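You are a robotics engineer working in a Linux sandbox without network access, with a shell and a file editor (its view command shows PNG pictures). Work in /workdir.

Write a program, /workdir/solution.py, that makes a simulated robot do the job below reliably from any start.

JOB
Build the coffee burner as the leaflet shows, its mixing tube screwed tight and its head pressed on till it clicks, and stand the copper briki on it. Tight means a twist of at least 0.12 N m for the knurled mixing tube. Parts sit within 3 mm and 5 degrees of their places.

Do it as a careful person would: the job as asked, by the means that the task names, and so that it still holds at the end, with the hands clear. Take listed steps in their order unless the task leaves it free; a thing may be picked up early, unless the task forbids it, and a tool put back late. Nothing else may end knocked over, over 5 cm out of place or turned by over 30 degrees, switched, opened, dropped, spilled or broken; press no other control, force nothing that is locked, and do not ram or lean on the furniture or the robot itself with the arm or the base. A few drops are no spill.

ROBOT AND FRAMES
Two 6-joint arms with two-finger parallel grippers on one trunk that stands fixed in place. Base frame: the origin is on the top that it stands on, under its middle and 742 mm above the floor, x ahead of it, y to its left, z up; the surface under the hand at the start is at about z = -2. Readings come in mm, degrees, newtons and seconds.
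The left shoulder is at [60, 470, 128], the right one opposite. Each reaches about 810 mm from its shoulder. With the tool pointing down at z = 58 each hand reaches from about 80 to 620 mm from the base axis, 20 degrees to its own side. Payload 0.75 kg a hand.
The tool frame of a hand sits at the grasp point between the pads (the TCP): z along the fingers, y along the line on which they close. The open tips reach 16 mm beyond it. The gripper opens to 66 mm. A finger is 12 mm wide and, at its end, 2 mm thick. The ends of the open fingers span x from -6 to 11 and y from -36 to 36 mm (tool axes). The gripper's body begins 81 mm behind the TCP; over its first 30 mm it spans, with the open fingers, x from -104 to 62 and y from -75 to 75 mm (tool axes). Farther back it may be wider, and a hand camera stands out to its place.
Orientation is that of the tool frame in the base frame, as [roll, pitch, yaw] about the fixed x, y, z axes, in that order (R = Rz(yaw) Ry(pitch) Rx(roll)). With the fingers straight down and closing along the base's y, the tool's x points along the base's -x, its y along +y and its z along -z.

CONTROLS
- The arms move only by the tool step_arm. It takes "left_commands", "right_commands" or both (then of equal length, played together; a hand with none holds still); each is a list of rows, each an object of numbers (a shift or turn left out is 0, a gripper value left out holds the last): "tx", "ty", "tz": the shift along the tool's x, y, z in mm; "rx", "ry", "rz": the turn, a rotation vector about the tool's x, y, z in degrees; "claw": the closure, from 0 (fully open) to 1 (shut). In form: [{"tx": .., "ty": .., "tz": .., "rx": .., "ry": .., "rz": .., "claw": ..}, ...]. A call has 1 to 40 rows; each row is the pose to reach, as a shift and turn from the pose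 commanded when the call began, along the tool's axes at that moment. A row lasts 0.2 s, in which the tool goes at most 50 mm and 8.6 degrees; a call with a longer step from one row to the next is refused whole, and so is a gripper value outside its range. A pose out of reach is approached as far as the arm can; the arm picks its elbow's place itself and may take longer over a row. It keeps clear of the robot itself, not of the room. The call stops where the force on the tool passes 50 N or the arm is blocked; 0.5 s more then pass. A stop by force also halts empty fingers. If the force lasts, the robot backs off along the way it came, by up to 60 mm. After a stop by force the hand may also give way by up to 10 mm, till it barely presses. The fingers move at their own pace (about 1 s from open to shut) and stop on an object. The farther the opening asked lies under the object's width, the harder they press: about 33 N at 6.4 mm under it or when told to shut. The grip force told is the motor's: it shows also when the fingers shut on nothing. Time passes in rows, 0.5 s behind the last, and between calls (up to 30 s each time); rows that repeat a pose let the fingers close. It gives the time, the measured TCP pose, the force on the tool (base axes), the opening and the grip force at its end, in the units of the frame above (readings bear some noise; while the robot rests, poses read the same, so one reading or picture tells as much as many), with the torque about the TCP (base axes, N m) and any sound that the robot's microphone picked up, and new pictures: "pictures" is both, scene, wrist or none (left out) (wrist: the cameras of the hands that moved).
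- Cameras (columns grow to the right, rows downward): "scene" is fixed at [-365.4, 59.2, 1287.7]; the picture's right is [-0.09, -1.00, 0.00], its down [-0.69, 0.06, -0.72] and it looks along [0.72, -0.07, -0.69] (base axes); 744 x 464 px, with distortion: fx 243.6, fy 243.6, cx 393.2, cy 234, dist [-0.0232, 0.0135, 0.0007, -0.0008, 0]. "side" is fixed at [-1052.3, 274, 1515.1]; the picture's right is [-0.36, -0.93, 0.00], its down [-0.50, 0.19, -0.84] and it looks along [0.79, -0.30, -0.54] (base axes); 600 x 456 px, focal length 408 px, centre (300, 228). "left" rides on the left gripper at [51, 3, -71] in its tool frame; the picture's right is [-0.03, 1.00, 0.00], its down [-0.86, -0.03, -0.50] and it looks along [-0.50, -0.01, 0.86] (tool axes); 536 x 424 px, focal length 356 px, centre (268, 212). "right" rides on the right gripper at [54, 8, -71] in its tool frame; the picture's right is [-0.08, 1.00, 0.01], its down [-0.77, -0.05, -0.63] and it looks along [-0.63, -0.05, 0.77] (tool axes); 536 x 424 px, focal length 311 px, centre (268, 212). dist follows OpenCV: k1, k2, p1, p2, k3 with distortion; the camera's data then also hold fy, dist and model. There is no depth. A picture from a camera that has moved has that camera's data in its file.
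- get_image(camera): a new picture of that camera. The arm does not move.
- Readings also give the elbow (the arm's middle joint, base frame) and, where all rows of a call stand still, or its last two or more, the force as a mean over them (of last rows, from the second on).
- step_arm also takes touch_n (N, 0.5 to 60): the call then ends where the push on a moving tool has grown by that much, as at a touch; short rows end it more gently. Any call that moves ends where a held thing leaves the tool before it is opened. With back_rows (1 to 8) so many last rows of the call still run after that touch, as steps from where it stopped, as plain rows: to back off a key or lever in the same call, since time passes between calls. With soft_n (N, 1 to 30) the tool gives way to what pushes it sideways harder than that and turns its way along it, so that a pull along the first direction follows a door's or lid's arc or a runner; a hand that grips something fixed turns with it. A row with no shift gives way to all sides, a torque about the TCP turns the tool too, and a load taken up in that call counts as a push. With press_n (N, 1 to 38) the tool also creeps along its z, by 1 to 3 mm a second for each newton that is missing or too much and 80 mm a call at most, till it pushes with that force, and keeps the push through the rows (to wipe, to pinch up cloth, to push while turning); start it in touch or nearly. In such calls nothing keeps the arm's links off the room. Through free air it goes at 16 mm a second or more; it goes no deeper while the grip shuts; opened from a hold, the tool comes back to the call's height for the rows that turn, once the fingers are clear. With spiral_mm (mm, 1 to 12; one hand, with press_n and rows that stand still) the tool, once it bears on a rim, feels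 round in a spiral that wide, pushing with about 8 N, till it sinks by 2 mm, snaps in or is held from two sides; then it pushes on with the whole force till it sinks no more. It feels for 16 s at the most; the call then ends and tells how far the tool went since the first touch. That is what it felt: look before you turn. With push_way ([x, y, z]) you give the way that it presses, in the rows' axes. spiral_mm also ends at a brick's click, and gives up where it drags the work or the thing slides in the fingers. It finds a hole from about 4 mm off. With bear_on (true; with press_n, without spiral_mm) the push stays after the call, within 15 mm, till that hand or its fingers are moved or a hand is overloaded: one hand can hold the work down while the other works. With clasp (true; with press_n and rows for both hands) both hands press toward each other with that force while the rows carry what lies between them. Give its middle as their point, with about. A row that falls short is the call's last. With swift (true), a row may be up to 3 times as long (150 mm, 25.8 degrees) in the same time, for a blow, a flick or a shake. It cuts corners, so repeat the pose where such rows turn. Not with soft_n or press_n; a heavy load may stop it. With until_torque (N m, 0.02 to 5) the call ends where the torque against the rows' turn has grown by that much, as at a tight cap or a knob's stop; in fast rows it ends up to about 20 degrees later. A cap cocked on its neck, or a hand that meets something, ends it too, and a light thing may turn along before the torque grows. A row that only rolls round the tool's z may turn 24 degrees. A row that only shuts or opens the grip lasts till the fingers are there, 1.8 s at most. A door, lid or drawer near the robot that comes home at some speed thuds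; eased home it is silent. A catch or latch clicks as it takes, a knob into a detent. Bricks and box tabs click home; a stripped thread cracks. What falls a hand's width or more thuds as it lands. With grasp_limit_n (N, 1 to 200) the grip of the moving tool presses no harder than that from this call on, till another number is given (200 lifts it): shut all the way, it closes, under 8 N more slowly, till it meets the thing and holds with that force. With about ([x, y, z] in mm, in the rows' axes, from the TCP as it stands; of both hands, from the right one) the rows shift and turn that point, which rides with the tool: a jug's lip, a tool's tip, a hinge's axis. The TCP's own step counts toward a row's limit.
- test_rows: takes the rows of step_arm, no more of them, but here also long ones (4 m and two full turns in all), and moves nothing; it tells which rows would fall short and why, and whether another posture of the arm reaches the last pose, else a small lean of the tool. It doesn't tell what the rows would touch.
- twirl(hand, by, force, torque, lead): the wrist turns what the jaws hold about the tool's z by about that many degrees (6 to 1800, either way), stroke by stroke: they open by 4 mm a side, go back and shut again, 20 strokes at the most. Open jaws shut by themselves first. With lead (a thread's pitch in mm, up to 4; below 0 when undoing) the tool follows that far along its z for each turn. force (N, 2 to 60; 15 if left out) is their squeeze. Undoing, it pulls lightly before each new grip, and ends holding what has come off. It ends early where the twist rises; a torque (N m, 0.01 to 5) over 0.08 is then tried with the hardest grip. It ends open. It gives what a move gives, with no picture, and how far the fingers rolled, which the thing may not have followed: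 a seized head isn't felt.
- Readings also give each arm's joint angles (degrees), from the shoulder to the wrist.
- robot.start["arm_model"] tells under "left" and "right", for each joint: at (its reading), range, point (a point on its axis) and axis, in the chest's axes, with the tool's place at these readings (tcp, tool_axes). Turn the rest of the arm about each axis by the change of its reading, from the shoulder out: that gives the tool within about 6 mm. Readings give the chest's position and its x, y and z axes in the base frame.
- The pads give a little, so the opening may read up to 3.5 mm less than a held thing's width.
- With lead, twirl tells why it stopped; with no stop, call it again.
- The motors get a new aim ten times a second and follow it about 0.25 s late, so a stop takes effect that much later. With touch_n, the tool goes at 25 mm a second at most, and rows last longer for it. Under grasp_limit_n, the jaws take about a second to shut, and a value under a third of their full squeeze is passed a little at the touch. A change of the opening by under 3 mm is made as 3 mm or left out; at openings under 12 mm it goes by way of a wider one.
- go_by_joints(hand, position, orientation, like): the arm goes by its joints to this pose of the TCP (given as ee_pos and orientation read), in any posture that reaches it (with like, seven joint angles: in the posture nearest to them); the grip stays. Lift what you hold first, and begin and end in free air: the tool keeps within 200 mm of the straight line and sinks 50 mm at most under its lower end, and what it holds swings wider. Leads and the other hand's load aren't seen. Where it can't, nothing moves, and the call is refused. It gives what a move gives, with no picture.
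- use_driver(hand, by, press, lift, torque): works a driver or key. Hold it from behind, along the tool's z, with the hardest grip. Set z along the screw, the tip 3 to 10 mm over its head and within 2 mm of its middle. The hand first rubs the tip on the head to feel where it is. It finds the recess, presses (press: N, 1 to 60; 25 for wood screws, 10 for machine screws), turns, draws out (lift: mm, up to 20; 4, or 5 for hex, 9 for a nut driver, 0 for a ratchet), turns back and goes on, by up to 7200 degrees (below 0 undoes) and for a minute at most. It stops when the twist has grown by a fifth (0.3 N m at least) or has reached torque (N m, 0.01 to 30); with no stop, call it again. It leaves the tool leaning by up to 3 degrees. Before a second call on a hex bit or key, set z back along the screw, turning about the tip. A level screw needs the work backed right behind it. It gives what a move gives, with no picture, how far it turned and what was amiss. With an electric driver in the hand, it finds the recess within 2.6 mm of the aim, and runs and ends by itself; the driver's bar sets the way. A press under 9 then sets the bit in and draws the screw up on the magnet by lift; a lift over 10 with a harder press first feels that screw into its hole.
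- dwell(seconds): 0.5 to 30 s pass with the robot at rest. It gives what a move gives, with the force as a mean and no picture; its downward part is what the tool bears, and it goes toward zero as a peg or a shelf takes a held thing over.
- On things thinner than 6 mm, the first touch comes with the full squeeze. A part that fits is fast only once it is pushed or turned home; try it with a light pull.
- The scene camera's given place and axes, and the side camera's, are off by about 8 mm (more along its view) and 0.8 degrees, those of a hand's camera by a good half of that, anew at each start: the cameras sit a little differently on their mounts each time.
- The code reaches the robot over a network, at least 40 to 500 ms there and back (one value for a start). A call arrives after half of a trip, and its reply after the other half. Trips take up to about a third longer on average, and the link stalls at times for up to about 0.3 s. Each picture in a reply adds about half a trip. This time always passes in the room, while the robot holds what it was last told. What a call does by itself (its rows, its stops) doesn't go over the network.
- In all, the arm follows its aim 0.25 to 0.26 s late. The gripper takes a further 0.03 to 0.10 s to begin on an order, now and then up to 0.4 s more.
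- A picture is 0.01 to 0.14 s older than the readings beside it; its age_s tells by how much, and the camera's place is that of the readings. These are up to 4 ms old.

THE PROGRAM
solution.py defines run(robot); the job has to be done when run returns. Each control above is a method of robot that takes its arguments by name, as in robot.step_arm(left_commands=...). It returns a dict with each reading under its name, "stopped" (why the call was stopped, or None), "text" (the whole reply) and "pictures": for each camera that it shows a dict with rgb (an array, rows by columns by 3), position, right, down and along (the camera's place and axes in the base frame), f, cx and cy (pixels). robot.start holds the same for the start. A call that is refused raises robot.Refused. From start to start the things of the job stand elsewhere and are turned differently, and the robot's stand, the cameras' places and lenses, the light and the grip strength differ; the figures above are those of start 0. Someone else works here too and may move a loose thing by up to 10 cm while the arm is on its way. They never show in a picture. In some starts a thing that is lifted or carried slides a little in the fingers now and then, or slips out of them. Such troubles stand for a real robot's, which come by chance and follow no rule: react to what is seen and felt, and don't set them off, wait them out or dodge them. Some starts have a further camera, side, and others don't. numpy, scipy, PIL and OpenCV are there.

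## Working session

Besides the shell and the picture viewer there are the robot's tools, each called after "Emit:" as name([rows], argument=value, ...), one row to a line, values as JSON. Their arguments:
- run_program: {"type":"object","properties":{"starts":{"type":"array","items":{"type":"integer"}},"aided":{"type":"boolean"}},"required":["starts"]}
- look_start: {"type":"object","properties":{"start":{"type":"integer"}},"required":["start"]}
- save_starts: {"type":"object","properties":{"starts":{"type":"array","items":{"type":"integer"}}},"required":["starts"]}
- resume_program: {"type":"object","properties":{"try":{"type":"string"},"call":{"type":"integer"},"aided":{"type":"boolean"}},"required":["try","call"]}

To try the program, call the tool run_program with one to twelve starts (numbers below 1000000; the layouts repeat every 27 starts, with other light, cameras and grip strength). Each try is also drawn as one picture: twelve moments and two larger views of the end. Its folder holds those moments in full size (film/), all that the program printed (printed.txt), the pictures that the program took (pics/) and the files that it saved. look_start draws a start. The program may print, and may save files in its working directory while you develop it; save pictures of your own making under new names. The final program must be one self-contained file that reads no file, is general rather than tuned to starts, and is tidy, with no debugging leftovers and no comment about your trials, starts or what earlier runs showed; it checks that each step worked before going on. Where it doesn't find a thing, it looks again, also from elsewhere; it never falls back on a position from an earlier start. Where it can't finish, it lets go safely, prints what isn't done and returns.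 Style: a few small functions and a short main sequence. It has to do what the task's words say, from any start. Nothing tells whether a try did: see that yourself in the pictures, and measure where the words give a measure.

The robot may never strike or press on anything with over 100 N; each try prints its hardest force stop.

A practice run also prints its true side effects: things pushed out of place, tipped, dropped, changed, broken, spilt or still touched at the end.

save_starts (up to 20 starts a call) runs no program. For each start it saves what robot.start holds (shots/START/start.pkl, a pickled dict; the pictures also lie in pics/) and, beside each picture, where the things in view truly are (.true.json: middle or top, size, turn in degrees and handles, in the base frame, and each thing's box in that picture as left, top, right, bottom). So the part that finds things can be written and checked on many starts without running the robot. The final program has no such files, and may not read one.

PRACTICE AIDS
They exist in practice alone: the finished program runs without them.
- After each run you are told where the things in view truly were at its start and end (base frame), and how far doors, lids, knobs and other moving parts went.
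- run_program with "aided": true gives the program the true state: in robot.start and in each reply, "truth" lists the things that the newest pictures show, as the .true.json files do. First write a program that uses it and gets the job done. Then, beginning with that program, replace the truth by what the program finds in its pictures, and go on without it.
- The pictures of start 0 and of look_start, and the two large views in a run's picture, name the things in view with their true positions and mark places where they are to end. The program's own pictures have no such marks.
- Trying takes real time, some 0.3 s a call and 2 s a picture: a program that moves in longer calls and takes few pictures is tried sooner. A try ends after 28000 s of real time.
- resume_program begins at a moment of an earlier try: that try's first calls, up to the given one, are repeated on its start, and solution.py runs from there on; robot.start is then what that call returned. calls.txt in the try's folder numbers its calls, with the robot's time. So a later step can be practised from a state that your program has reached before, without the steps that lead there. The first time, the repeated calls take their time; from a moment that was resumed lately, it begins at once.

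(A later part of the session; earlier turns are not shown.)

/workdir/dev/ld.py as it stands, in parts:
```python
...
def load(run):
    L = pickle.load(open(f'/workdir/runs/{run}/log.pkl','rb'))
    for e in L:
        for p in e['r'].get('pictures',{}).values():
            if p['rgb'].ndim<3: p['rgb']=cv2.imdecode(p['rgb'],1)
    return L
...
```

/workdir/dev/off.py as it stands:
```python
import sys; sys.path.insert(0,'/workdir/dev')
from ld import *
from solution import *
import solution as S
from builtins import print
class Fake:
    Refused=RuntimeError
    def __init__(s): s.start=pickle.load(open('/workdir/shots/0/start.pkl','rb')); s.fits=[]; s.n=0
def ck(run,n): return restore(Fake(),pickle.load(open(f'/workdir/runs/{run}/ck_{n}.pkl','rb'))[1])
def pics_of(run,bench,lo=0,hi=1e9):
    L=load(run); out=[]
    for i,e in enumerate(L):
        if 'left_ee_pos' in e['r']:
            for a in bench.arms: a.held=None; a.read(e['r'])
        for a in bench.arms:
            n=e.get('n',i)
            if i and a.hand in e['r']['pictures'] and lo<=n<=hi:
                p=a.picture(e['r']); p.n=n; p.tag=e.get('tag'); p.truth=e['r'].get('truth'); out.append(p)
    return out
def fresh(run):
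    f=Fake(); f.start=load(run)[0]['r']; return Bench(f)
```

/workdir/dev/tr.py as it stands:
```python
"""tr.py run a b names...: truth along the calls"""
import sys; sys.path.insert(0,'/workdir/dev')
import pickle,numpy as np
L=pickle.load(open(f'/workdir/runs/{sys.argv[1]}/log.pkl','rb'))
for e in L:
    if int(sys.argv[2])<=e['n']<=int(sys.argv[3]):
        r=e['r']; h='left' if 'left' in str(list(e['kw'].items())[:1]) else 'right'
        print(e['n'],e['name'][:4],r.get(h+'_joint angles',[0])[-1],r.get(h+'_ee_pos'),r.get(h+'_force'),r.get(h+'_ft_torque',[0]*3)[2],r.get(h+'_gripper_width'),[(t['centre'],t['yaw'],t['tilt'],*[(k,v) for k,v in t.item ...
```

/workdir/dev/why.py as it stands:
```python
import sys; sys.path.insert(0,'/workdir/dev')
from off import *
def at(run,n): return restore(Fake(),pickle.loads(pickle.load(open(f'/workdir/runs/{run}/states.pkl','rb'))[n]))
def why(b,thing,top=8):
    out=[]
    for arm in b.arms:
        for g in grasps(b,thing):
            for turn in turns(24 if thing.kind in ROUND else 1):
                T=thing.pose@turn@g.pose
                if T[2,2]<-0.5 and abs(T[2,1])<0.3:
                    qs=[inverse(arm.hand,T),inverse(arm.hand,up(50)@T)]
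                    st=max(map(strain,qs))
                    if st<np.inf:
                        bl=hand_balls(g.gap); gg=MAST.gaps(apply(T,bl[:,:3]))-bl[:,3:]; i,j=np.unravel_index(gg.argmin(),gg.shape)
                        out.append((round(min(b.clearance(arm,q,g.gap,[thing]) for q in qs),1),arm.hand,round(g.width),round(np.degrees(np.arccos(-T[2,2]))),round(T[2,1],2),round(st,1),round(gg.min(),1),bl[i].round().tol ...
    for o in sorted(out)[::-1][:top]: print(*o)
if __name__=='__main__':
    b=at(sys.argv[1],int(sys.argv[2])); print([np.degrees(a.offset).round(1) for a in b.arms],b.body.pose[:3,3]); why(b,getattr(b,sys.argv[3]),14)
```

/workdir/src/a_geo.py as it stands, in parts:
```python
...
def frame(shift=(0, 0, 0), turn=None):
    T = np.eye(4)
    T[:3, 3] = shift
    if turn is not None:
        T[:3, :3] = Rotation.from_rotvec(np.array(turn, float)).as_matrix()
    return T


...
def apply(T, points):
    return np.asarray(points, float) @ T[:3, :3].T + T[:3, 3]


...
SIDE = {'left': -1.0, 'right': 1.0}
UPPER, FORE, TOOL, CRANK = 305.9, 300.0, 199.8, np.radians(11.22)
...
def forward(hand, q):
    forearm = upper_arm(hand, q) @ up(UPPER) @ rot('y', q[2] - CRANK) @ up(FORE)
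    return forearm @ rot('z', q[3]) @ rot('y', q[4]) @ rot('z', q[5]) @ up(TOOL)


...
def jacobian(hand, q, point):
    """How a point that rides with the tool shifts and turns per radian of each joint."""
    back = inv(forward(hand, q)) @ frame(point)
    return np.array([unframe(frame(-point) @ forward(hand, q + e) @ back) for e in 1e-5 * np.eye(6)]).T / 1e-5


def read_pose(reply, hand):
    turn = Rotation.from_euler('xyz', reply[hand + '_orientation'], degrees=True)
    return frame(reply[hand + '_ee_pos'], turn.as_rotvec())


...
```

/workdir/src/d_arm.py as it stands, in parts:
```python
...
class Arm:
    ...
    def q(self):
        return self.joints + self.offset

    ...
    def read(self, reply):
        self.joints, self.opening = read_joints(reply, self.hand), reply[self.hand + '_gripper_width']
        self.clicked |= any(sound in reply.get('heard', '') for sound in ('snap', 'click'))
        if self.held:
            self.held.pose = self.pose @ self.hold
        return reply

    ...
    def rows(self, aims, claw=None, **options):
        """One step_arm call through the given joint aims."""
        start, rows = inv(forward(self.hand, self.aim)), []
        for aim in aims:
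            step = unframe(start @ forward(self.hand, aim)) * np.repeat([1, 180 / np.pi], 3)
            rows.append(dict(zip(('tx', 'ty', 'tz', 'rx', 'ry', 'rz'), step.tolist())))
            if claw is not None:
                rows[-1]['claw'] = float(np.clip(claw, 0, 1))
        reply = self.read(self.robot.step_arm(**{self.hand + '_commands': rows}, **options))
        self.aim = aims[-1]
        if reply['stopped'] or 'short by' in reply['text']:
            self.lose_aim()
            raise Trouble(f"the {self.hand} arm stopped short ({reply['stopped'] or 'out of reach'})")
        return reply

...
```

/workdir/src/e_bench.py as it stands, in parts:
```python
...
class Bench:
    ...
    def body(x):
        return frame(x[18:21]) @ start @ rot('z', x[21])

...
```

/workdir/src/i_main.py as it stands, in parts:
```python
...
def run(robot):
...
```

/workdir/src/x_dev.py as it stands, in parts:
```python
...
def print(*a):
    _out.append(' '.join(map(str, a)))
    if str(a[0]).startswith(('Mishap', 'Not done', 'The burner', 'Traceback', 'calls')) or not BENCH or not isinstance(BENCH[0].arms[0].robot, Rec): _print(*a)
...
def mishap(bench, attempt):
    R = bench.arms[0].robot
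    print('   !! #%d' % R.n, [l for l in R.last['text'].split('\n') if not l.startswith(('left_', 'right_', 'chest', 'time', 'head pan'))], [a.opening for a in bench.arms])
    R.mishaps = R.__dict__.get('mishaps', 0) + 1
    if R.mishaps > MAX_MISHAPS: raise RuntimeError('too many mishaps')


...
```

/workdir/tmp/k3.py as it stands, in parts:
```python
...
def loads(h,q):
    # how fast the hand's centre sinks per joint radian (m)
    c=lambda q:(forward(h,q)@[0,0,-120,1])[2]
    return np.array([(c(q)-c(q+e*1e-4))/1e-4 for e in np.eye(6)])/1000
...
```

View /workdir/tmp/a.png

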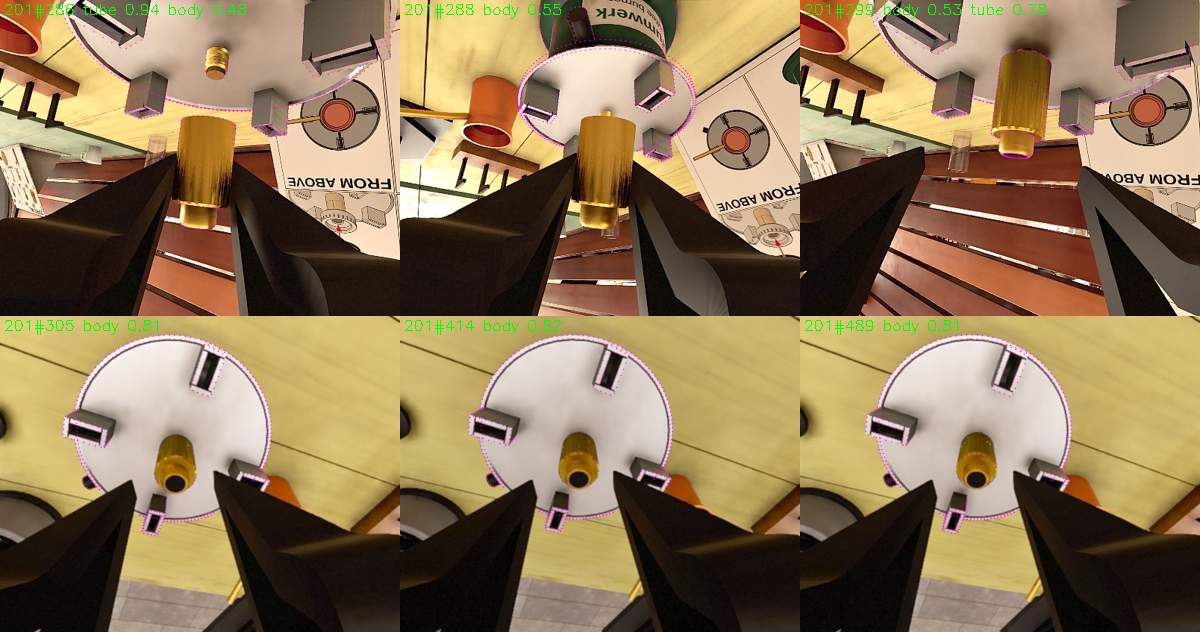

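```bash
cd /workdir && grep -v -e truth -e tint runs/028_start201/out.txt | grep -A3 stroke | tail -22 | cut -c1-150 | grep -v -e down -e look; python dev/tr.py 028_start201 600 745 tube | awk 'NR%24==0'; python dev/tr.py 028_start202 463 470 "pot rest" | cut -c1-290; python dev/ms.py 028_202:405,415,434,453,461,470
```

```text
   #429 grip 21.4 -1.1
      stroke 0.085 0.035 [ 0.02  0.03  0.06  0.04  0.03  0.03 -0.01  0.01  0.   -0.03  0.04  0.04] 56 0 3.3
   #503 grip 21.4 -1.1
      stroke 0.092 0.015 [ 0.01  0.05 -0.    0.01  0.02  0.03  0.02  0.01  0.03  0.02  0.01 -0.01] 37 0 4.5
   #565 grip 21.6 -0.9
      stroke 0.091 0.022 [-0.    0.02 -0.    0.06  0.02  0.05  0.02  0.07  0.05 -0.    0.03  0.04] 42 0 4.3
   #629 grip 21.4 -1.1
      stroke 0.059 0.083 [0.07 0.19 0.19 0.18 0.22 0.2  0.23 0.12 0.14 0.07 0.13 0.18] 68 17 -0.0
   #718 grip 21.4 -1.1
      stroke 0.088 0.125 [0.15 0.15 0.14 0.13 0.15 0.18 0.15 0.11 0.09 0.08 0.04 0.  ] 19 13 -0.6
Mishap: the tube does not come tight
   !! #738 ["right joints allow a turn about the tool's z of: [290.0, -50.0]"] [66.0, 35.1]
== #741 tube cost 0.6 right lean 0 w 22.5 to [ 222.2  -108.34   88.03]
623 step -142.0 [224.3, -111.3, 113.7] [2.9, 2.9, 1.0] 0.0 35.5 [([226.0, -108.0, 108.0], 118.0, 0)]
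647 step -66.9 [223.9, -111.5, 111.8] [-0.6, -0.9, 12.0] 0.17 21.3 [([226.0, -108.0, 107.0], 55.0, 0)]
671 step -0.2 [223.7, -111.7, 111.2] [-0.3, -2.3, 10.3] 0.12 21.1 [([226.0, -108.0, 107.0], -10.0, 0)]
695 step 36.5 [223.4, -111.5, 107.1] [1.4, 2.1, 14.0] 0.24 20.6 [([226.0, -108.0, 107.0], -39.0, 0)]
719 step -135.5 [223.5, -111.3, 113.6] [-0.6, -0.9, 13.0] -0.12 21.4 [([225.0, -108.0, 107.0], -39.0, 0)]
743 step -2.5 [224.5, -109.1, 166.9] [0.3, -0.3, 1.4] 0.07 35.1 [([225.0, -108.0, 107.0], -40.0, 0)]
463 step -92.4 [256.9, 142.1, 182.6] [0.6, -0.2, 1.9] -0.02 2.9 [([253.0, 137.0, 150.0], 29.0, 5), ([377.0, -283.0, 34.0], -46.0, 0), ([403.0, -257.0, 34.0], -45.0, 0), ([428.0, -232.0, 34.0], -45.0, 0), ([400.0, -280.0, 6.0], -45.0, 0)]
464 step -92.4 [257.5, 141.3, 173.6] [-1.4, 1.8, 3.6] -0.05 2.9 [([254.0, 137.0, 141.0], 29.0, 5), ([377.0, -283.0, 34.0], -46.0, 0), ([403.0, -257.0, 34.0], -45.0, 0), ([428.0, -232.0, 34.0], -45.0, 0), ([400.0, -280.0, 6.0], -45.0, 0)]
465 step -92.3 [258.4, 138.7, 173.1] [-4.7, 6.5, 22.8] 0.01 2.9 [([254.0, 136.0, 141.0], 29.0, 6), ([377.0, -283.0, 34.0], -46.0, 0), ([403.0, -257.0, 34.0], -45.0, 0), ([428.0, -232.0, 34.0], -45.0, 0), ([400.0, -280.0, 6.0], -45.0, 0)]
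466 step -92.3 [258.6, 138.6, 173.3] [-0.6, -1.1, 5.4] 0.02 2.9 [([255.0, 135.0, 141.0], 29.0, 6), ([377.0, -283.0, 34.0], -46.0, 0), ([403.0, -257.0, 34.0], -45.0, 0), ([428.0, -232.0, 34.0], -45.0, 0), ([400.0, -280.0, 6.0], -45.0, 0)]
467 step -92.3 [258.6, 138.5, 173.3] [-0.6, 1.1, -0.3] 0.04 16.0 [([243.0, 127.0, 127.0], 28.0, 26), ([377.0, -283.0, 34.0], -46.0, 0), ([403.0, -257.0, 34.0], -45.0, 0), ([428.0, -232.0, 34.0], -45.0, 0), ([400.0, -280.0, 6.0], -45.0, 0)]
468 step -92.7 [258.8, 138.4, 210.4] [-0.2, -1.1, -3.0] 0.03 16.0 [([243.0, 127.0, 127.0], 28.0, 26), ([377.0, -283.0, 34.0], -46.0, 0), ([403.0, -257.0, 34.0], -45.0, 0), ([428.0, -232.0, 34.0], -45.0, 0), ([400.0, -280.0, 6.0], -45.0, 0)]
469 step -93.0 [258.6, 138.7, 210.6] [-0.1, -1.4, -2.3] 0.03 66.0 [([243.0, 127.0, 127.0], 28.0, 26), ([377.0, -283.0, 34.0], -46.0, 0), ([403.0, -257.0, 34.0], -45.0, 0), ([428.0, -232.0, 34.0], -45.0, 0), ([400.0, -280.0, 6.0], -45.0, 0)]
470 get_ 0 None None 0 None [([243.0, 127.0, 127.0], 28.0, 26), ([377.0, -283.0, 34.0], -46.0, 0), ([403.0, -257.0, 34.0], -45.0, 0), ([428.0, -232.0, 34.0], -45.0, 0), ([400.0, -280.0, 6.0], -45.0, 0)]
```

View /workdir/tmp/a.png

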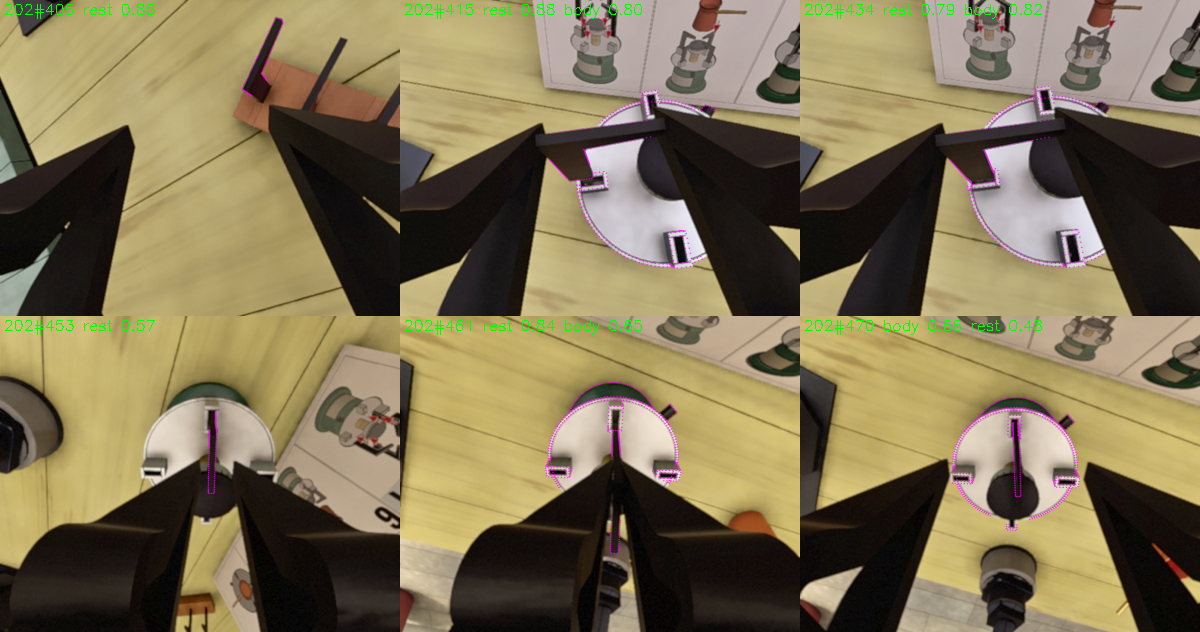

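```bash
cd /workdir && cat > dev/err.py <<'E'
"""err.py run...: believed minus true position of the held thing relative to the body (body axes), whenever it changes by a look"""
import sys,glob; sys.path.insert(0,'/workdir/dev')
from why import *
NM={'tube':'knurled mixing tube','head':'burner head','cap':'flame cap','briki':'copper briki','rest':'pot rest'}
MID={'tube':(0,0,20),'head':(0,0,7.5),'cap':(0,0,6.3),'rest':(-14.5,0,34.3),'briki':(40,0,44)}
def series(run):
    L=pickle.load(open(f'/workdir/runs/{run}/log.pkl','rb')); st=pickle.load(open(f'/workdir/runs/{run}/states.pkl','rb'))
    for e in L:
        if e['n'] not in st or 'truth' not in e['r']: continue
        s=pickle.loads(st[e['n']]); a=[a for a in s['arms'] if a['held']]
        if not a: continue
        t=s['things'][a[0]['held']]; body=s['things'][0]['pose']; tr=e['r']['truth']; tb=[x for x in tr if x['name']=='burner body']; c=apply(t['pose'],np.array(MID[t['kind']])*s['size'])
        tt=[x for x in tr if x['name']==NM[t['kind']]]
        if not tb or not tt: continue
        x=min(tt,key=lambda x:norm(x['centre']-c)); rel=np.array(x['centre'])-(*tb[0]['centre'][:2],tb[0]['foot_top_z'][0])
        yield e,a[0],t,(c-body[:3,3]-rel)@t['pose'][:3,:3],x
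if __name__=='__main__':
    for e,a,t,d,x in series(sys.argv[1]):
        if int(sys.argv[2])<=e['n']<=int(sys.argv[3]): print(e['n'],t['kind'],d.round(1),'tilt',x['tilt'],round(np.degrees(np.arccos(t['pose'][2,2])),1),'z',t['pose'][2,3].round(1),e['r'].get(a['hand']+'_force'),'lag',np.degrees(a['joints']-a['aim']).round(2),'bias',np.degrees(a['bias'])[:3].round(2))
E
python dev/err.py 028_start202 411 441
```

```text
411 rest [ 2.8  4.6 -0.8] tilt 0 0.4 z -4.0 [-0.1, -0.4, 0.9] lag [-0.05  0.59  0.05  0.19  0.04 -0.16] bias [ 0.   -0.3  -0.15]
412 rest [ 3.5  4.3 -1.6] tilt 0 0.9 z 36.4 [-0.3, -0.3, -4.1] lag [ 0.05  1.44  1.52  0.14 -0.56  0.51] bias [ 0.   -0.04  0.46]
413 rest [ 2.7 -1.2 -2.1] tilt 19 18.6 z 146.0 [-4.5, -10.9, -3.2] lag [-0.02  0.94  0.39  0.33  0.42  0.11] bias [ 0.   -0.04  0.46]
414 rest [ 0.7 -0.1 -4. ] tilt 2 1.2 z 124.6 [0.0, 15.3, 0.6] lag [ 0.07  3.61 -2.19  0.48  1.18 -1.14] bias [ 0.   1.2 -1.2]
415 rest [-0.6 -0.7 -2.1] tilt 1 0.6 z 126.5 None lag [ 0.07  3.61 -2.19  0.48  1.18 -1.14] bias [ 0.   1.2 -1.2]
416 rest [ 0.6 -0.9 -1.2] tilt 1 0.3 z 126.5 [0.0, 14.7, 0.7] lag [ 0.26  3.13 -1.27  0.46  0.66 -0.62] bias [ 0.   1.2 -1.2]
417 rest [ 0.5 -0.8 -1.8] tilt 1 0.3 z 106.9 [-0.3, 14.9, 1.6] lag [-0.02  2.7  -0.36  0.32  0.2  -0.32] bias [ 0.   1.2 -1.2]
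418 rest [-0.3 -0.2 -1.5] tilt 2 0.5 z 106.1 [0.5, -0.8, -3.5] lag [ 0.01  2.16  0.3   0.43  0.18 -0.16] bias [ 0.   1.2 -0.8]
419 rest [ 0.2 -0.4 -1.4] tilt 1 0.2 z 107.2 [-0.3, 14.7, 1.4] lag [-0.01  2.18  0.54  0.44 -0.26 -0.05] bias [ 0.    1.2  -0.56]
420 rest [-0.4 -0.4 -1.1] tilt 2 0.5 z 106.5 [-0.4, 2.5, -3.2] lag [ 0.01  2.17  0.94  0.32 -0.28  0.04] bias [ 0.    1.2  -0.16]
421 rest [ 0.2 -0.2 -1.4] tilt 1 0.3 z 107.1 [-0.2, 7.0, -2.3] lag [-0.    2.17  1.13  0.36 -0.13 -0.26] bias [0.   1.2  0.03]
422 rest [ 0.6 -0.4 -2. ] tilt 1 0.4 z 103.6 [0.3, 5.2, 0.3] lag [-0.01  0.82  1.23  0.13 -0.34  0.14] bias [0.   1.2  0.03]
423 rest [-0.6 -0.6 -1.3] tilt 1 0.6 z 107.4 [-0.2, -11.6, -2.0] lag [-0.    0.9   0.41  0.54  0.58 -0.06] bias [0.   1.2  0.03]
424 rest [-0.6 -0.6 -1.3] tilt 1 0.6 z 107.4 [0.0, 2.5, 1.6] lag [ 0.    0.78  0.63  0.23 -0.03 -0.36] bias [0.   1.2  0.03]
425 rest [ 0.5 -0.5 -1.8] tilt 2 0.6 z 103.9 [-0.7, -3.4, -1.1] lag [-0.    0.99  0.75  0.35  0.32 -0.04] bias [0.   1.2  0.03]
426 rest [ 0.2 -0.8 -1.2] tilt 2 0.7 z 103.4 [-0.2, -3.3, 0.6] lag [-0.01  1.02  0.63  0.23  0.26 -0.25] bias [0.   1.2  0.03]
427 rest [-0.1 -0.9 -1.4] tilt 2 1.0 z 106.3 [0.7, -4.0, 0.4] lag [-0.01  1.11 -0.07  0.62  0.76 -0.28] bias [0.   1.2  0.03]
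428 rest [-0.1 -0.9 -1.4] tilt 2 1.0 z 106.3 [0.0, -3.1, -0.9] lag [ 0.    0.89  0.63  0.23 -0.03 -0.36] bias [0.   1.2  0.03]
429 rest [-0.1 -0.9 -1.2] tilt 2 1.1 z 106.6 [0.2, -1.2, 0.0] lag [ 0.    0.91  0.54  0.45  0.24 -0.15] bias [0.   1.2  0.03]
430 rest [-0.4 -0.8 -1.4] tilt 2 1.0 z 105.4 [-0.5, 6.2, 2.5] lag [-0.01  0.86  0.83  0.22 -0.12 -0.36] bias [0. 0. 0.]
431 rest [-0.1 -1.1 -1.7] tilt 2 1.0 z 104.0 [0.3, -4.4, -1.0] lag [ 0.01  0.99  0.82 -0.09  0.    0.2 ] bias [0. 0. 0.]
432 rest [-0.2 -0.8 -1.8] tilt 2 1.3 z 135.9 [-0.7, -13.8, -4.1] lag [ 0.02  0.58  1.14  0.22 -0.03  0.41] bias [0.   0.   0.04]
433 rest [ 0.4 -0.5 -1.9] tilt 2 1.2 z 121.5 [0.3, 11.6, 0.0] lag [0.04 2.29 0.22 0.52 0.23 0.24] bias [0.   0.7  0.04]
434 rest [-0.1  0.5 -3.8] tilt 2 3.7 z 119.6 None lag [0.04 2.29 0.22 0.52 0.23 0.24] bias [0.   0.7  0.04]
435 rest [ 0.4  0.4 -3.7] tilt 1 0.4 z 129.0 [0.5, 12.7, 1.1] lag [-0.3   2.2   0.15  0.69  0.19 -0.65] bias [0.   0.7  0.04]
436 rest [-0.5  0.3 -3.4] tilt 2 0.3 z 113.5 [-0.1, 4.9, 1.5] lag [-0.07  0.99 -0.01  0.37  0.27 -0.26] bias [ 0.    0.62 -0.11]
437 rest [-0.7  0.6 -3.1] tilt 1 0.2 z 111.7 [0.7, 2.6, 1.1] lag [-0.01  0.84  0.4   0.45  0.14 -0.06] bias [ 0.    0.48 -0.11]
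438 rest [-0.1  0.4 -3.2] tilt 1 0.7 z 103.5 [-0.2, 0.3, 1.1] lag [ 0.01  0.35  0.67  0.32 -0.2  -0.06] bias [ 0.    0.48 -0.11]
439 rest [ 0.7 -0.6 -3.6] tilt 1 0.9 z 99.0 [0.6, 2.6, 2.0] lag [0.03 0.87 0.57 0.33 0.12 0.05] bias [ 0.    0.48 -0.11]
440 rest [ 0.3  0.4 -3.4] tilt 1 1.2 z 95.1 [-0.4, -3.0, 0.9] lag [ 0.08  0.62  0.52  0.34  0.04 -0.14] bias [ 0.    0.48 -0.11]
441 rest [ 0.8 -0.4 -3.5] tilt 2 2.4 z 82.8 [0.2, -8.0, -0.8] lag [-0.04  0.64  0.5   0.45  0.01 -0.27] bias [0. 0. 0.]
```

```bash
cd /workdir && cat > tmp/t.py <<'E'
import sys,glob; sys.path.insert(0,'/workdir/dev')
from why import *
import matplotlib; matplotlib.use('Agg'); import matplotlib.pyplot as plt
D=[]
for r in sorted(glob.glob('/workdir/runs/02[3-8]*')):
    L=pickle.load(open(r+'/log.pkl','rb')); st=pickle.load(open(r+'/states.pkl','rb'))
    for e in L:
        if e['name']!='step_arm' or e['n'] not in st: continue
        h=list(e['kw'])[0].split('_')[0]; a=[a for a in pickle.loads(st[e['n']])['arms'] if a['hand']==h][0]; q=a['joints']+a['offset']
        up_,fo=np.sin(q[1]+CRANK),np.sin(q[1]+q[2]); sag=np.array([0,.6*up_+.5*fo,.6*fo,0,0,0])
        D.append(np.r_[np.degrees(a['aim']),np.degrees(a['joints']-a['aim'])-sag,e['r'][h+'_force']])
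        if r.endswith('028_start202') and 412<e['n']<423: print(e['n'],D[-1][:6].round(1),D[-1][6:12].round(1),len(list(e['kw'].values())[0]),[l for l in e['r']['text'].split('\n') if not l.startswith(('left_','right_','chest','time','head pan','right joints'))])
D=np.array(D); f,ax=plt.subplots(2,3,figsize=(14,7))
for k,(i,j) in enumerate([(2,1),(2,2),(1,1),(4,4),(3,3),(1,2)]):
    a=ax.flat[k]; a.scatter(D[:,i],D[:,6+j],c=D[:,14],s=3,vmin=-8,vmax=8,cmap='coolwarm'); a.set_title(f'lag{j} vs aim{i}'); a.set_ylim(-3,3); a.grid()
plt.tight_layout(); plt.savefig('/workdir/tmp/a.png',dpi=80)
E
python tmp/t.py
```

```text
Traceback (most recent call last):
  File "/workdir/tmp/t.py", line 3, in <module>
    import matplotlib; matplotlib.use('Agg'); import matplotlib.pyplot as plt
    ^^^^^^^^^^^^^^^^^
ModuleNotFoundError: No module named 'matplotlib'
```

View /workdir/tmp/a.png

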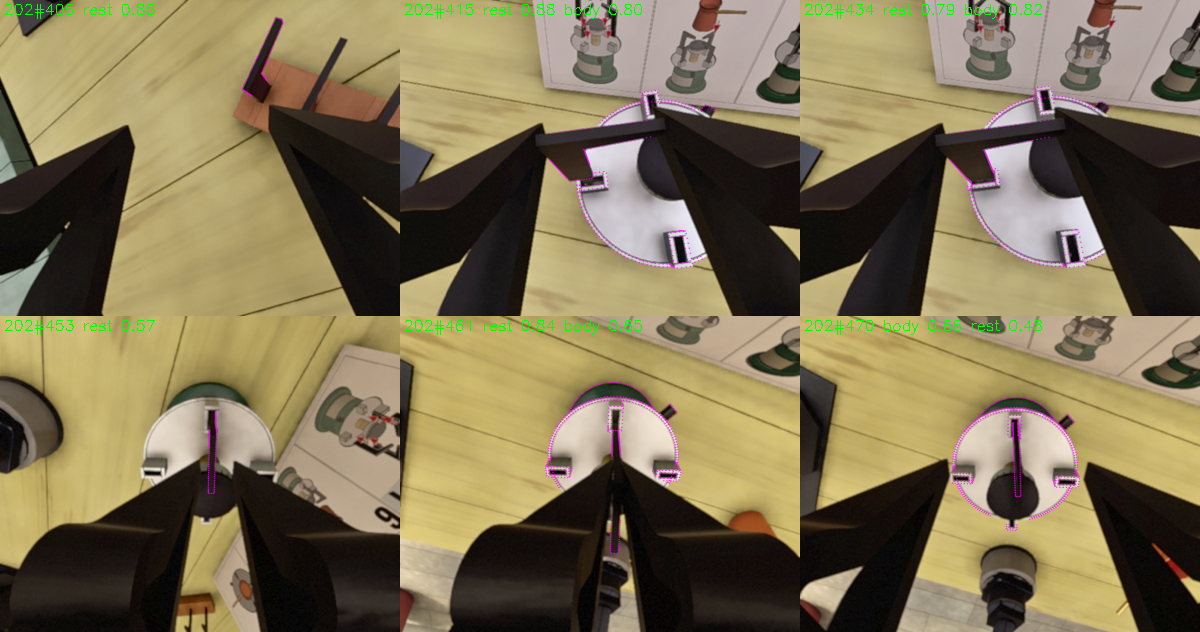

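```bash
cd /workdir && python - <<'E'
s=open('tmp/t.py').read()
s=s.replace("import matplotlib; matplotlib.use('Agg'); import matplotlib.pyplot as plt\n","")
s=s[:s.index('D=np.array(D)')]+'''D=np.array(D); D=D[abs(D[:,14])<7]
for lo,hi in ((15,25),(25,30),(30,35),(35,40),(40,50),(50,70),(70,100),(100,130),(130,175)):
    d=D[(D[:,2]>=lo)&(D[:,2]<hi)]
    if len(d): print(lo,hi,len(d),*[np.percentile(d[:,6+j],[1,10,50,90,99]).round(1) for j in (1,2,4)])
'''
open('tmp/t.py','w').write(s)
E
python tmp/t.py
```

```text
413 [ 68.5  33.   48.4 -30.9  95.2 -88.5] [-0.   0.  -0.2  0.3  0.4  0.1] 20 []
414 [  89.1   40.    44.5  -42.8   71.8 -116.4] [ 0.1  2.6 -2.8  0.5  1.2 -1.1] 14 []
416 [  88.7   39.3   45.9  -43.2   71.  -115.9] [ 0.3  2.1 -1.9  0.5  0.7 -0.6] 2 []
417 [  89.    39.1   49.8  -44.2   68.4 -113.1] [-0.   1.7 -1.   0.3  0.2 -0.3] 4 []
418 [  89.    39.6   49.1  -44.1   68.9 -113.5] [ 0.   1.2 -0.3  0.4  0.2 -0.2] 2 []
419 [  89.    39.6   48.9  -44.3   68.7 -113.7] [-0.   1.2 -0.1  0.4 -0.3 -0.1] 2 []
420 [  89.    39.6   48.5  -44.1   69.4 -113.8] [ 0.   1.2  0.3  0.3 -0.3  0. ] 2 []
421 [  89.    39.6   48.3  -44.4   69.1 -113.4] [-0.   1.2  0.5  0.4 -0.1 -0.3] 2 []
422 [  89.    41.    48.8  -44.2   69.  -113.3] [-0.  -0.2  0.6  0.1 -0.3  0.1] 4 []
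15 25 1 [-0.9 -0.9 -0.9 -0.9 -0.9] [-1.1 -1.1 -1.1 -1.1 -1.1] [0.3 0.3 0.3 0.3 0.3]
25 30 2 [-0.9 -0.9 -0.9 -0.9 -0.9] [-0.6 -0.6 -0.6 -0.6 -0.6] [0. 0. 0. 0. 0.]
30 35 22 [-1.6 -0.6 -0.3  0.   0.4] [-0.9 -0.2  0.2  0.6  3. ] [-1.1 -0.   0.2  0.5  0.6]
35 40 52 [-1.  -0.8 -0.2  0.7  1.4] [-1.6 -0.9  0.1  1.3  1.5] [-0.8 -0.4  0.1  0.5  1.1]
40 50 272 [-1.  -0.7 -0.   1.2  1.7] [-1.5 -0.6  0.1  1.   1.4] [-0.9 -0.4  0.   0.4  0.7]
50 70 659 [-0.9 -0.6 -0.1  1.   1.4] [-1.  -0.5  0.   0.7  1.4] [-0.7 -0.4  0.   0.3  0.7]
70 100 2356 [-0.9 -0.5  0.1  0.8  1.2] [-0.9 -0.6 -0.1  0.5  1. ] [-0.5 -0.3 -0.   0.2  0.5]
100 130 899 [-0.8 -0.5  0.1  0.8  1. ] [-0.8 -0.6 -0.2  0.5  0.9] [-0.5 -0.3  0.   0.3  0.5]
130 175 305 [-0.9 -0.6 -0.1  0.6  0.9] [-0.9 -0.6 -0.2  0.3  0.7] [-0.5 -0.3  0.   0.4  0.7]
```

```bash
cd /workdir && cat > dev/lagfit.py <<'E'
import sys,glob; sys.path.insert(0,'/workdir/dev')
from why import *
ALL=[]
def fitit(D,j):
    d=D[abs(D[:,12+j])>.25]; g=d[:,j]; s=-np.sign(d[:,12+j]); A=np.c_[np.ones(len(g)),g,s,s*abs(g)] if j in(1,2,4) else np.c_[np.ones(len(g)),s]
    x=least_squares(lambda x:A@x-d[:,6+j],np.zeros(A.shape[1]),loss='cauchy',f_scale=.1).x; return x,np.percentile(abs(A@x-d[:,6+j]),[68,95])
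for r in sorted(glob.glob('/workdir/runs/02[3-9]*')+glob.glob('/workdir/runs/03*')):
    L=pickle.load(open(r+'/log.pkl','rb')); st=pickle.load(open(r+'/states.pkl','rb')); D=[]; prev={}
    if len(L)<400: continue
    for e in L:
        if e['name']!='step_arm' or e['n'] not in st: continue
        h=list(e['kw'])[0].split('_')[0]; a=[a for a in pickle.loads(st[e['n']])['arms'] if a['hand']==h][0]; q=a['joints']+a['offset']
        up_,fo=np.sin(q[1]+CRANK),np.sin(q[1]+q[2]); T=forward(h,q); w=-jacobian(h,q,apply(T,(0,0,-100)))[2]/100
        sag=np.array([0,.6*up_+.5*fo,.6*fo,0,w[4],0])
        if h in prev and abs(e['r'][h+'_force'][2])<6 and len(list(e['kw'].values())[0])<12: D.append(np.r_[sag,np.degrees(a['joints']-a['aim']),np.degrees(q-prev[h])])
        prev[h]=q
    D=np.array(D); ALL.append(D); print(r[-12:],*[fitit(D,j)[0] for j in (1,2)])
D=np.vstack(ALL)
for j in range(6): print(j,*fitit(D,j))
E
python dev/lagfit.py
```

```text
s/023_start1 [-0.19  1.5  -0.01  0.87] [-0.29  1.71  0.15  0.58]
s/023_start6 [-0.31  1.81 -0.13  1.05] [0.08 0.9  0.35 0.12]
s/023_start8 [-0.36  1.86 -0.02  0.94] [ 2.85 -3.79  2.8  -4.01]
/024_start45 [-0.13  1.62 -0.11  0.98] [ 0.65 -0.32  1.   -1.23]
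s/024_start6 [-0.2   1.49  0.09  0.67] [-0.28  1.59  0.1   0.52]
028_start200 [-0.06  1.4  -0.05  0.91] [ 1.44 -1.5   1.29 -1.48]
028_start201 [-0.14  1.42  0.03  0.73] [-0.16  1.27 -0.15  1.06]
028_start202 [-0.25  1.67 -0.03  0.84] [-0.15  1.39  0.97 -0.96]
028_start203 [-0.33  1.83  0.02  0.92] [ 0.19  0.7   0.56 -0.17]
0 [0.   0.27] [0.23 0.56]
1 [-0.22  1.63 -0.02  0.89] [0.22 0.53]
2 [ 0.21  0.7   0.52 -0.16] [0.31 0.79]
3 [-0.    0.02] [0.22 0.64]
4 [-0.01  0.32 -0.02  0.18] [0.24 0.51]
5 [-0.09  0.26] [0.31 0.77]
```

```bash
cd /workdir && cat >> dev/lagfit.py <<'E'
for j,bins in ((1,np.arange(-.1,1.2,.15)),(2,[.3,.5,.56,.61]),(4,[-1,-.3,0,.3,.6,1])):
  for lo,hi in zip(bins,bins[1:]):
    d=D[(D[:,j]>=lo)&(D[:,j]<hi)]; print(j,round(lo,2),*[(m.sum().item(),np.percentile(d[m,6+j],[10,50,90]).round(2).tolist()) for m in (d[:,12+j]<-.25,d[:,12+j]>.25) if m.sum()>3])
E
python dev/lagfit.py | tail -16
```

```text
1 -0.1
1 0.05
1 0.2 (192, [0.25, 0.5, 0.75]) (136, [-0.31, 0.0, 0.28])
1 0.35 (64, [0.66, 0.89, 1.17]) (55, [-0.23, 0.05, 0.38])
1 0.5 (90, [0.94, 1.17, 1.46]) (191, [-0.05, 0.23, 0.49])
1 0.65 (83, [1.33, 1.49, 1.79]) (181, [0.1, 0.32, 0.5])
1 0.8 (84, [1.61, 1.96, 2.35]) (225, [0.12, 0.43, 0.79])
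1 0.95 (13, [0.97, 1.9, 2.65]) (55, [0.21, 0.62, 0.94])
2 0.3 (23, [0.78, 0.94, 1.07]) (91, [-0.24, 0.07, 0.3])
2 0.5 (49, [0.77, 1.14, 1.52]) (132, [-0.12, 0.16, 0.54])
2 0.56 (468, [0.45, 1.02, 1.53]) (594, [-0.17, 0.2, 0.69])
4 -1 (66, [-0.31, -0.11, 0.16]) (29, [-0.46, -0.27, 0.03])
4 -0.3 (390, [-0.31, 0.01, 0.34]) (401, [-0.35, -0.05, 0.22])
4 0 (413, [-0.33, -0.04, 0.32]) (160, [-0.33, -0.0, 0.41])
4 0.3 (44, [-0.21, 0.24, 0.61]) (38, [-0.24, 0.07, 0.53])
4 0.6 (4, [0.27, 0.43, 0.77])
```

```bash
cd /workdir && cat > tmp/t.py <<'E'
import sys,glob; sys.path.insert(0,'/workdir/dev')
from why import *
D=[]
for r in sorted(glob.glob('/workdir/runs/028*')):
    L=pickle.load(open(r+'/log.pkl','rb')); eye={}
    for e in L:
        if 'left_ee_pos' in e['r']: last=e['r']
        for h in SIDE:
            if h in e['r']['pictures']:
                c=e['r']['pictures'][h]; T=frame(c['position']); T[:3,:3]=np.array([c['right'],c['down'],c['along']]).T; E=inv(read_pose(last,h))@T; eye.setdefault(h,E)
                D.append(norm(apply(E,(0,0,170))-apply(eye[h],(0,0,170))))
                if D[-1]>.6: print(r[-3:],e['n'],D[-1].round(1),end='; ')
print(np.percentile(D,[50,80,90,95,99]),len(D))
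E
python tmp/t.py; grep -h -B1 -A3 "seat tube" runs/02[3-8]*/out.txt | grep seat; grep -h -A8 "in hand tube" runs/02[3-8]*/out.txt | grep -e "sunk" -e " down .*,"| cut -c1-50 | paste - - -
```

```text
200 16 0.8; 200 34 0.7; 200 36 0.8; 200 43 0.6; 200 53 0.8; 200 74 0.6; 200 99 0.6; 200 113 0.6; 200 131 0.8; 200 133 0.6; 200 135 0.6; 200 139 0.6; 200 178 0.6; 200 194 0.6; 200 224 1.5; 200 599 0.7; 200 618 0.6; 200 657 0.9; 200 725 0.7; 200 736 0.7; 201 30 0.9; 201 40 0.6; 201 45 0.6; 201 54 0.7; 201 113 0.7; 201 115 0.7; 201 137 0.7; 201 141 0.8; 201 188 0.6; 201 190 0.6; 201 247 0.7; 201 251 0.7; 201 255 0.8; 201 267 0.6; 201 754 0.6; 202 10 0.7; 202 14 0.6; 202 16 0.7; 202 20 0.7; 202 44 0.8; 202 46 0.7; 202 52 0.8; 202 59 0.7; 202 65 0.8; 202 69 1.1; 202 82 0.7; 202 110 0.6; 202 405 0.8; 202 415 1.0; 202 448 0.7; 202 461 0.7; 202 475 0.7; 202 477 0.6; 202 496 0.7; 202 513 0.6; 202 515 0.8; 202 535 0.8; 202 554 0.6; 202 571 0.7; 202 591 0.8; 202 593 0.8; 202 618 0.6; 202 622 0.7; 202 631 0.6; 202 643 0.7; 202 647 1.2; 202 649 0.7; 202 703 0.6; 202 716 0.7; 202 718 0.7; 202 740 0.6; 203 4 0.6; 203 14 0.7; 203 35 0.7; 203 48 0.9; 203 59 0.7; 203 86 0.7; 203 91 1.0; 203 99 0.8; 203 107 0.7; 203 111 0.6; 203 115 0.8; 203 131 0.6; 203 207 0.6; 203 479 0.8; 203 483 0.6; 203 621 0.6; 203 694 1.0; [0.44 0.6  0.69 0.77 1.02] 435
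   seat tube [-0.33  0.04  1.18 -0.04  2.32  0.1 ]
   seat tube [-1.15 -0.31 -0.73 -0.49  1.59  0.  ]
   seat tube [ 0.69  0.18  0.88 -0.2   3.    0.12]
   seat tube [-0.03  0.   -0.39 -0.29 -1.11  0.11]
   seat tube [-1.11 -0.29 -0.82 -0.43  1.58  0.  ]
   seat tube [ 0.5   0.01  1.48 -0.04  2.13 -0.02]
   seat tube [ 0.16  0.07  2.44  0.03  0.71 -0.01]
   seat tube [-0.03  0.01 -1.63  0.06 -1.44  0.01]
   seat tube [ 0.59  0.27 -1.43 -0.71  1.61 -0.01]
   #107 sunk [-0.22 -0.02  1.79] [0.75 0.94 0.13] 	   #108 down [-0.06  0.02  1.65] [0.8  1.11 0.14] 	   #112 sunk [0.19 0.07 1.62] [-0.48  0.09  0.21] 
   #113 down [ 0.47  0.05 -1.62] [-0.7   0.01  0.2	   #112 sunk [ 0.31 -1.12  6.28] [ 0.28  0.42 -0.2	   #114 down [ 0.34 -1.51  1.6 ] [ 0.48  0.35 -0.7
   #191 sunk [-2.14  2.74  0.03] [ 0.81  1.15 -0.2	   #226 sunk [ 0.5  -0.79  5.42] [ 1.4  -0.72 -0.2	   #228 down [ 1.29 -0.16  0.55] [ 1.93 -0.78 -0.4
   #113 sunk [0.26 0.58 1.88] [ 1.08 -0.1   0.18] 	   #114 down [ 0.52  0.6  -0.41] [ 1.22 -0.24  0.3	   #116 sunk [-0.49 -0.07 -0.63] [-0.49  0.27  0.1
   #117 down [-0.76  0.58 -1.48] [-0.45  0.19  0.2	   #115 sunk 0 [-4.36 -1.42 -1.46] [-0.79  1.11 -0	   #213 sunk 0 [-3.7  -0.81 -1.15] [-0.67  1.34  0
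   #214 sunk 0 [-0.05  0.03  2.17] [ 1.01  0.49 -0	   #215 down [-0.45  0.    2.31] [ 0.96  0.62 -0.0	   #163 sunk 0 [ 0.75  1.88 -0.54] [ 1.03  0.39 -0
   #291 sunk 0 [-0.13 -0.58  5.93] [-0.15  0.37  0	   #293 sunk 1.5 [ 0.1  -2.46  2.04] [-0.06  0.09 	   #294 down [ 0.15 -2.55  2.09] [-0.08  0.09 -0.0
   #116 sunk 0 [ 0.13  0.2  -0.23] [-1.05  0.4   0	   #117 down [ 0.06  0.39 -1.12] [-0.85  0.26  0.3	   #173 sunk 0 [0.07 2.58 0.88] [1.54 0.01 0.11] [
   #244 sunk 0 [-0.06 -0.76  6.31] [-0.02  0.49 -0	   #246 sunk 1.5 [0.24 0.07 2.71] [0.23 0.78 0.34]	   #247 down [0.24 0.07 2.71] [0.23 0.78 0.34] [-0
```

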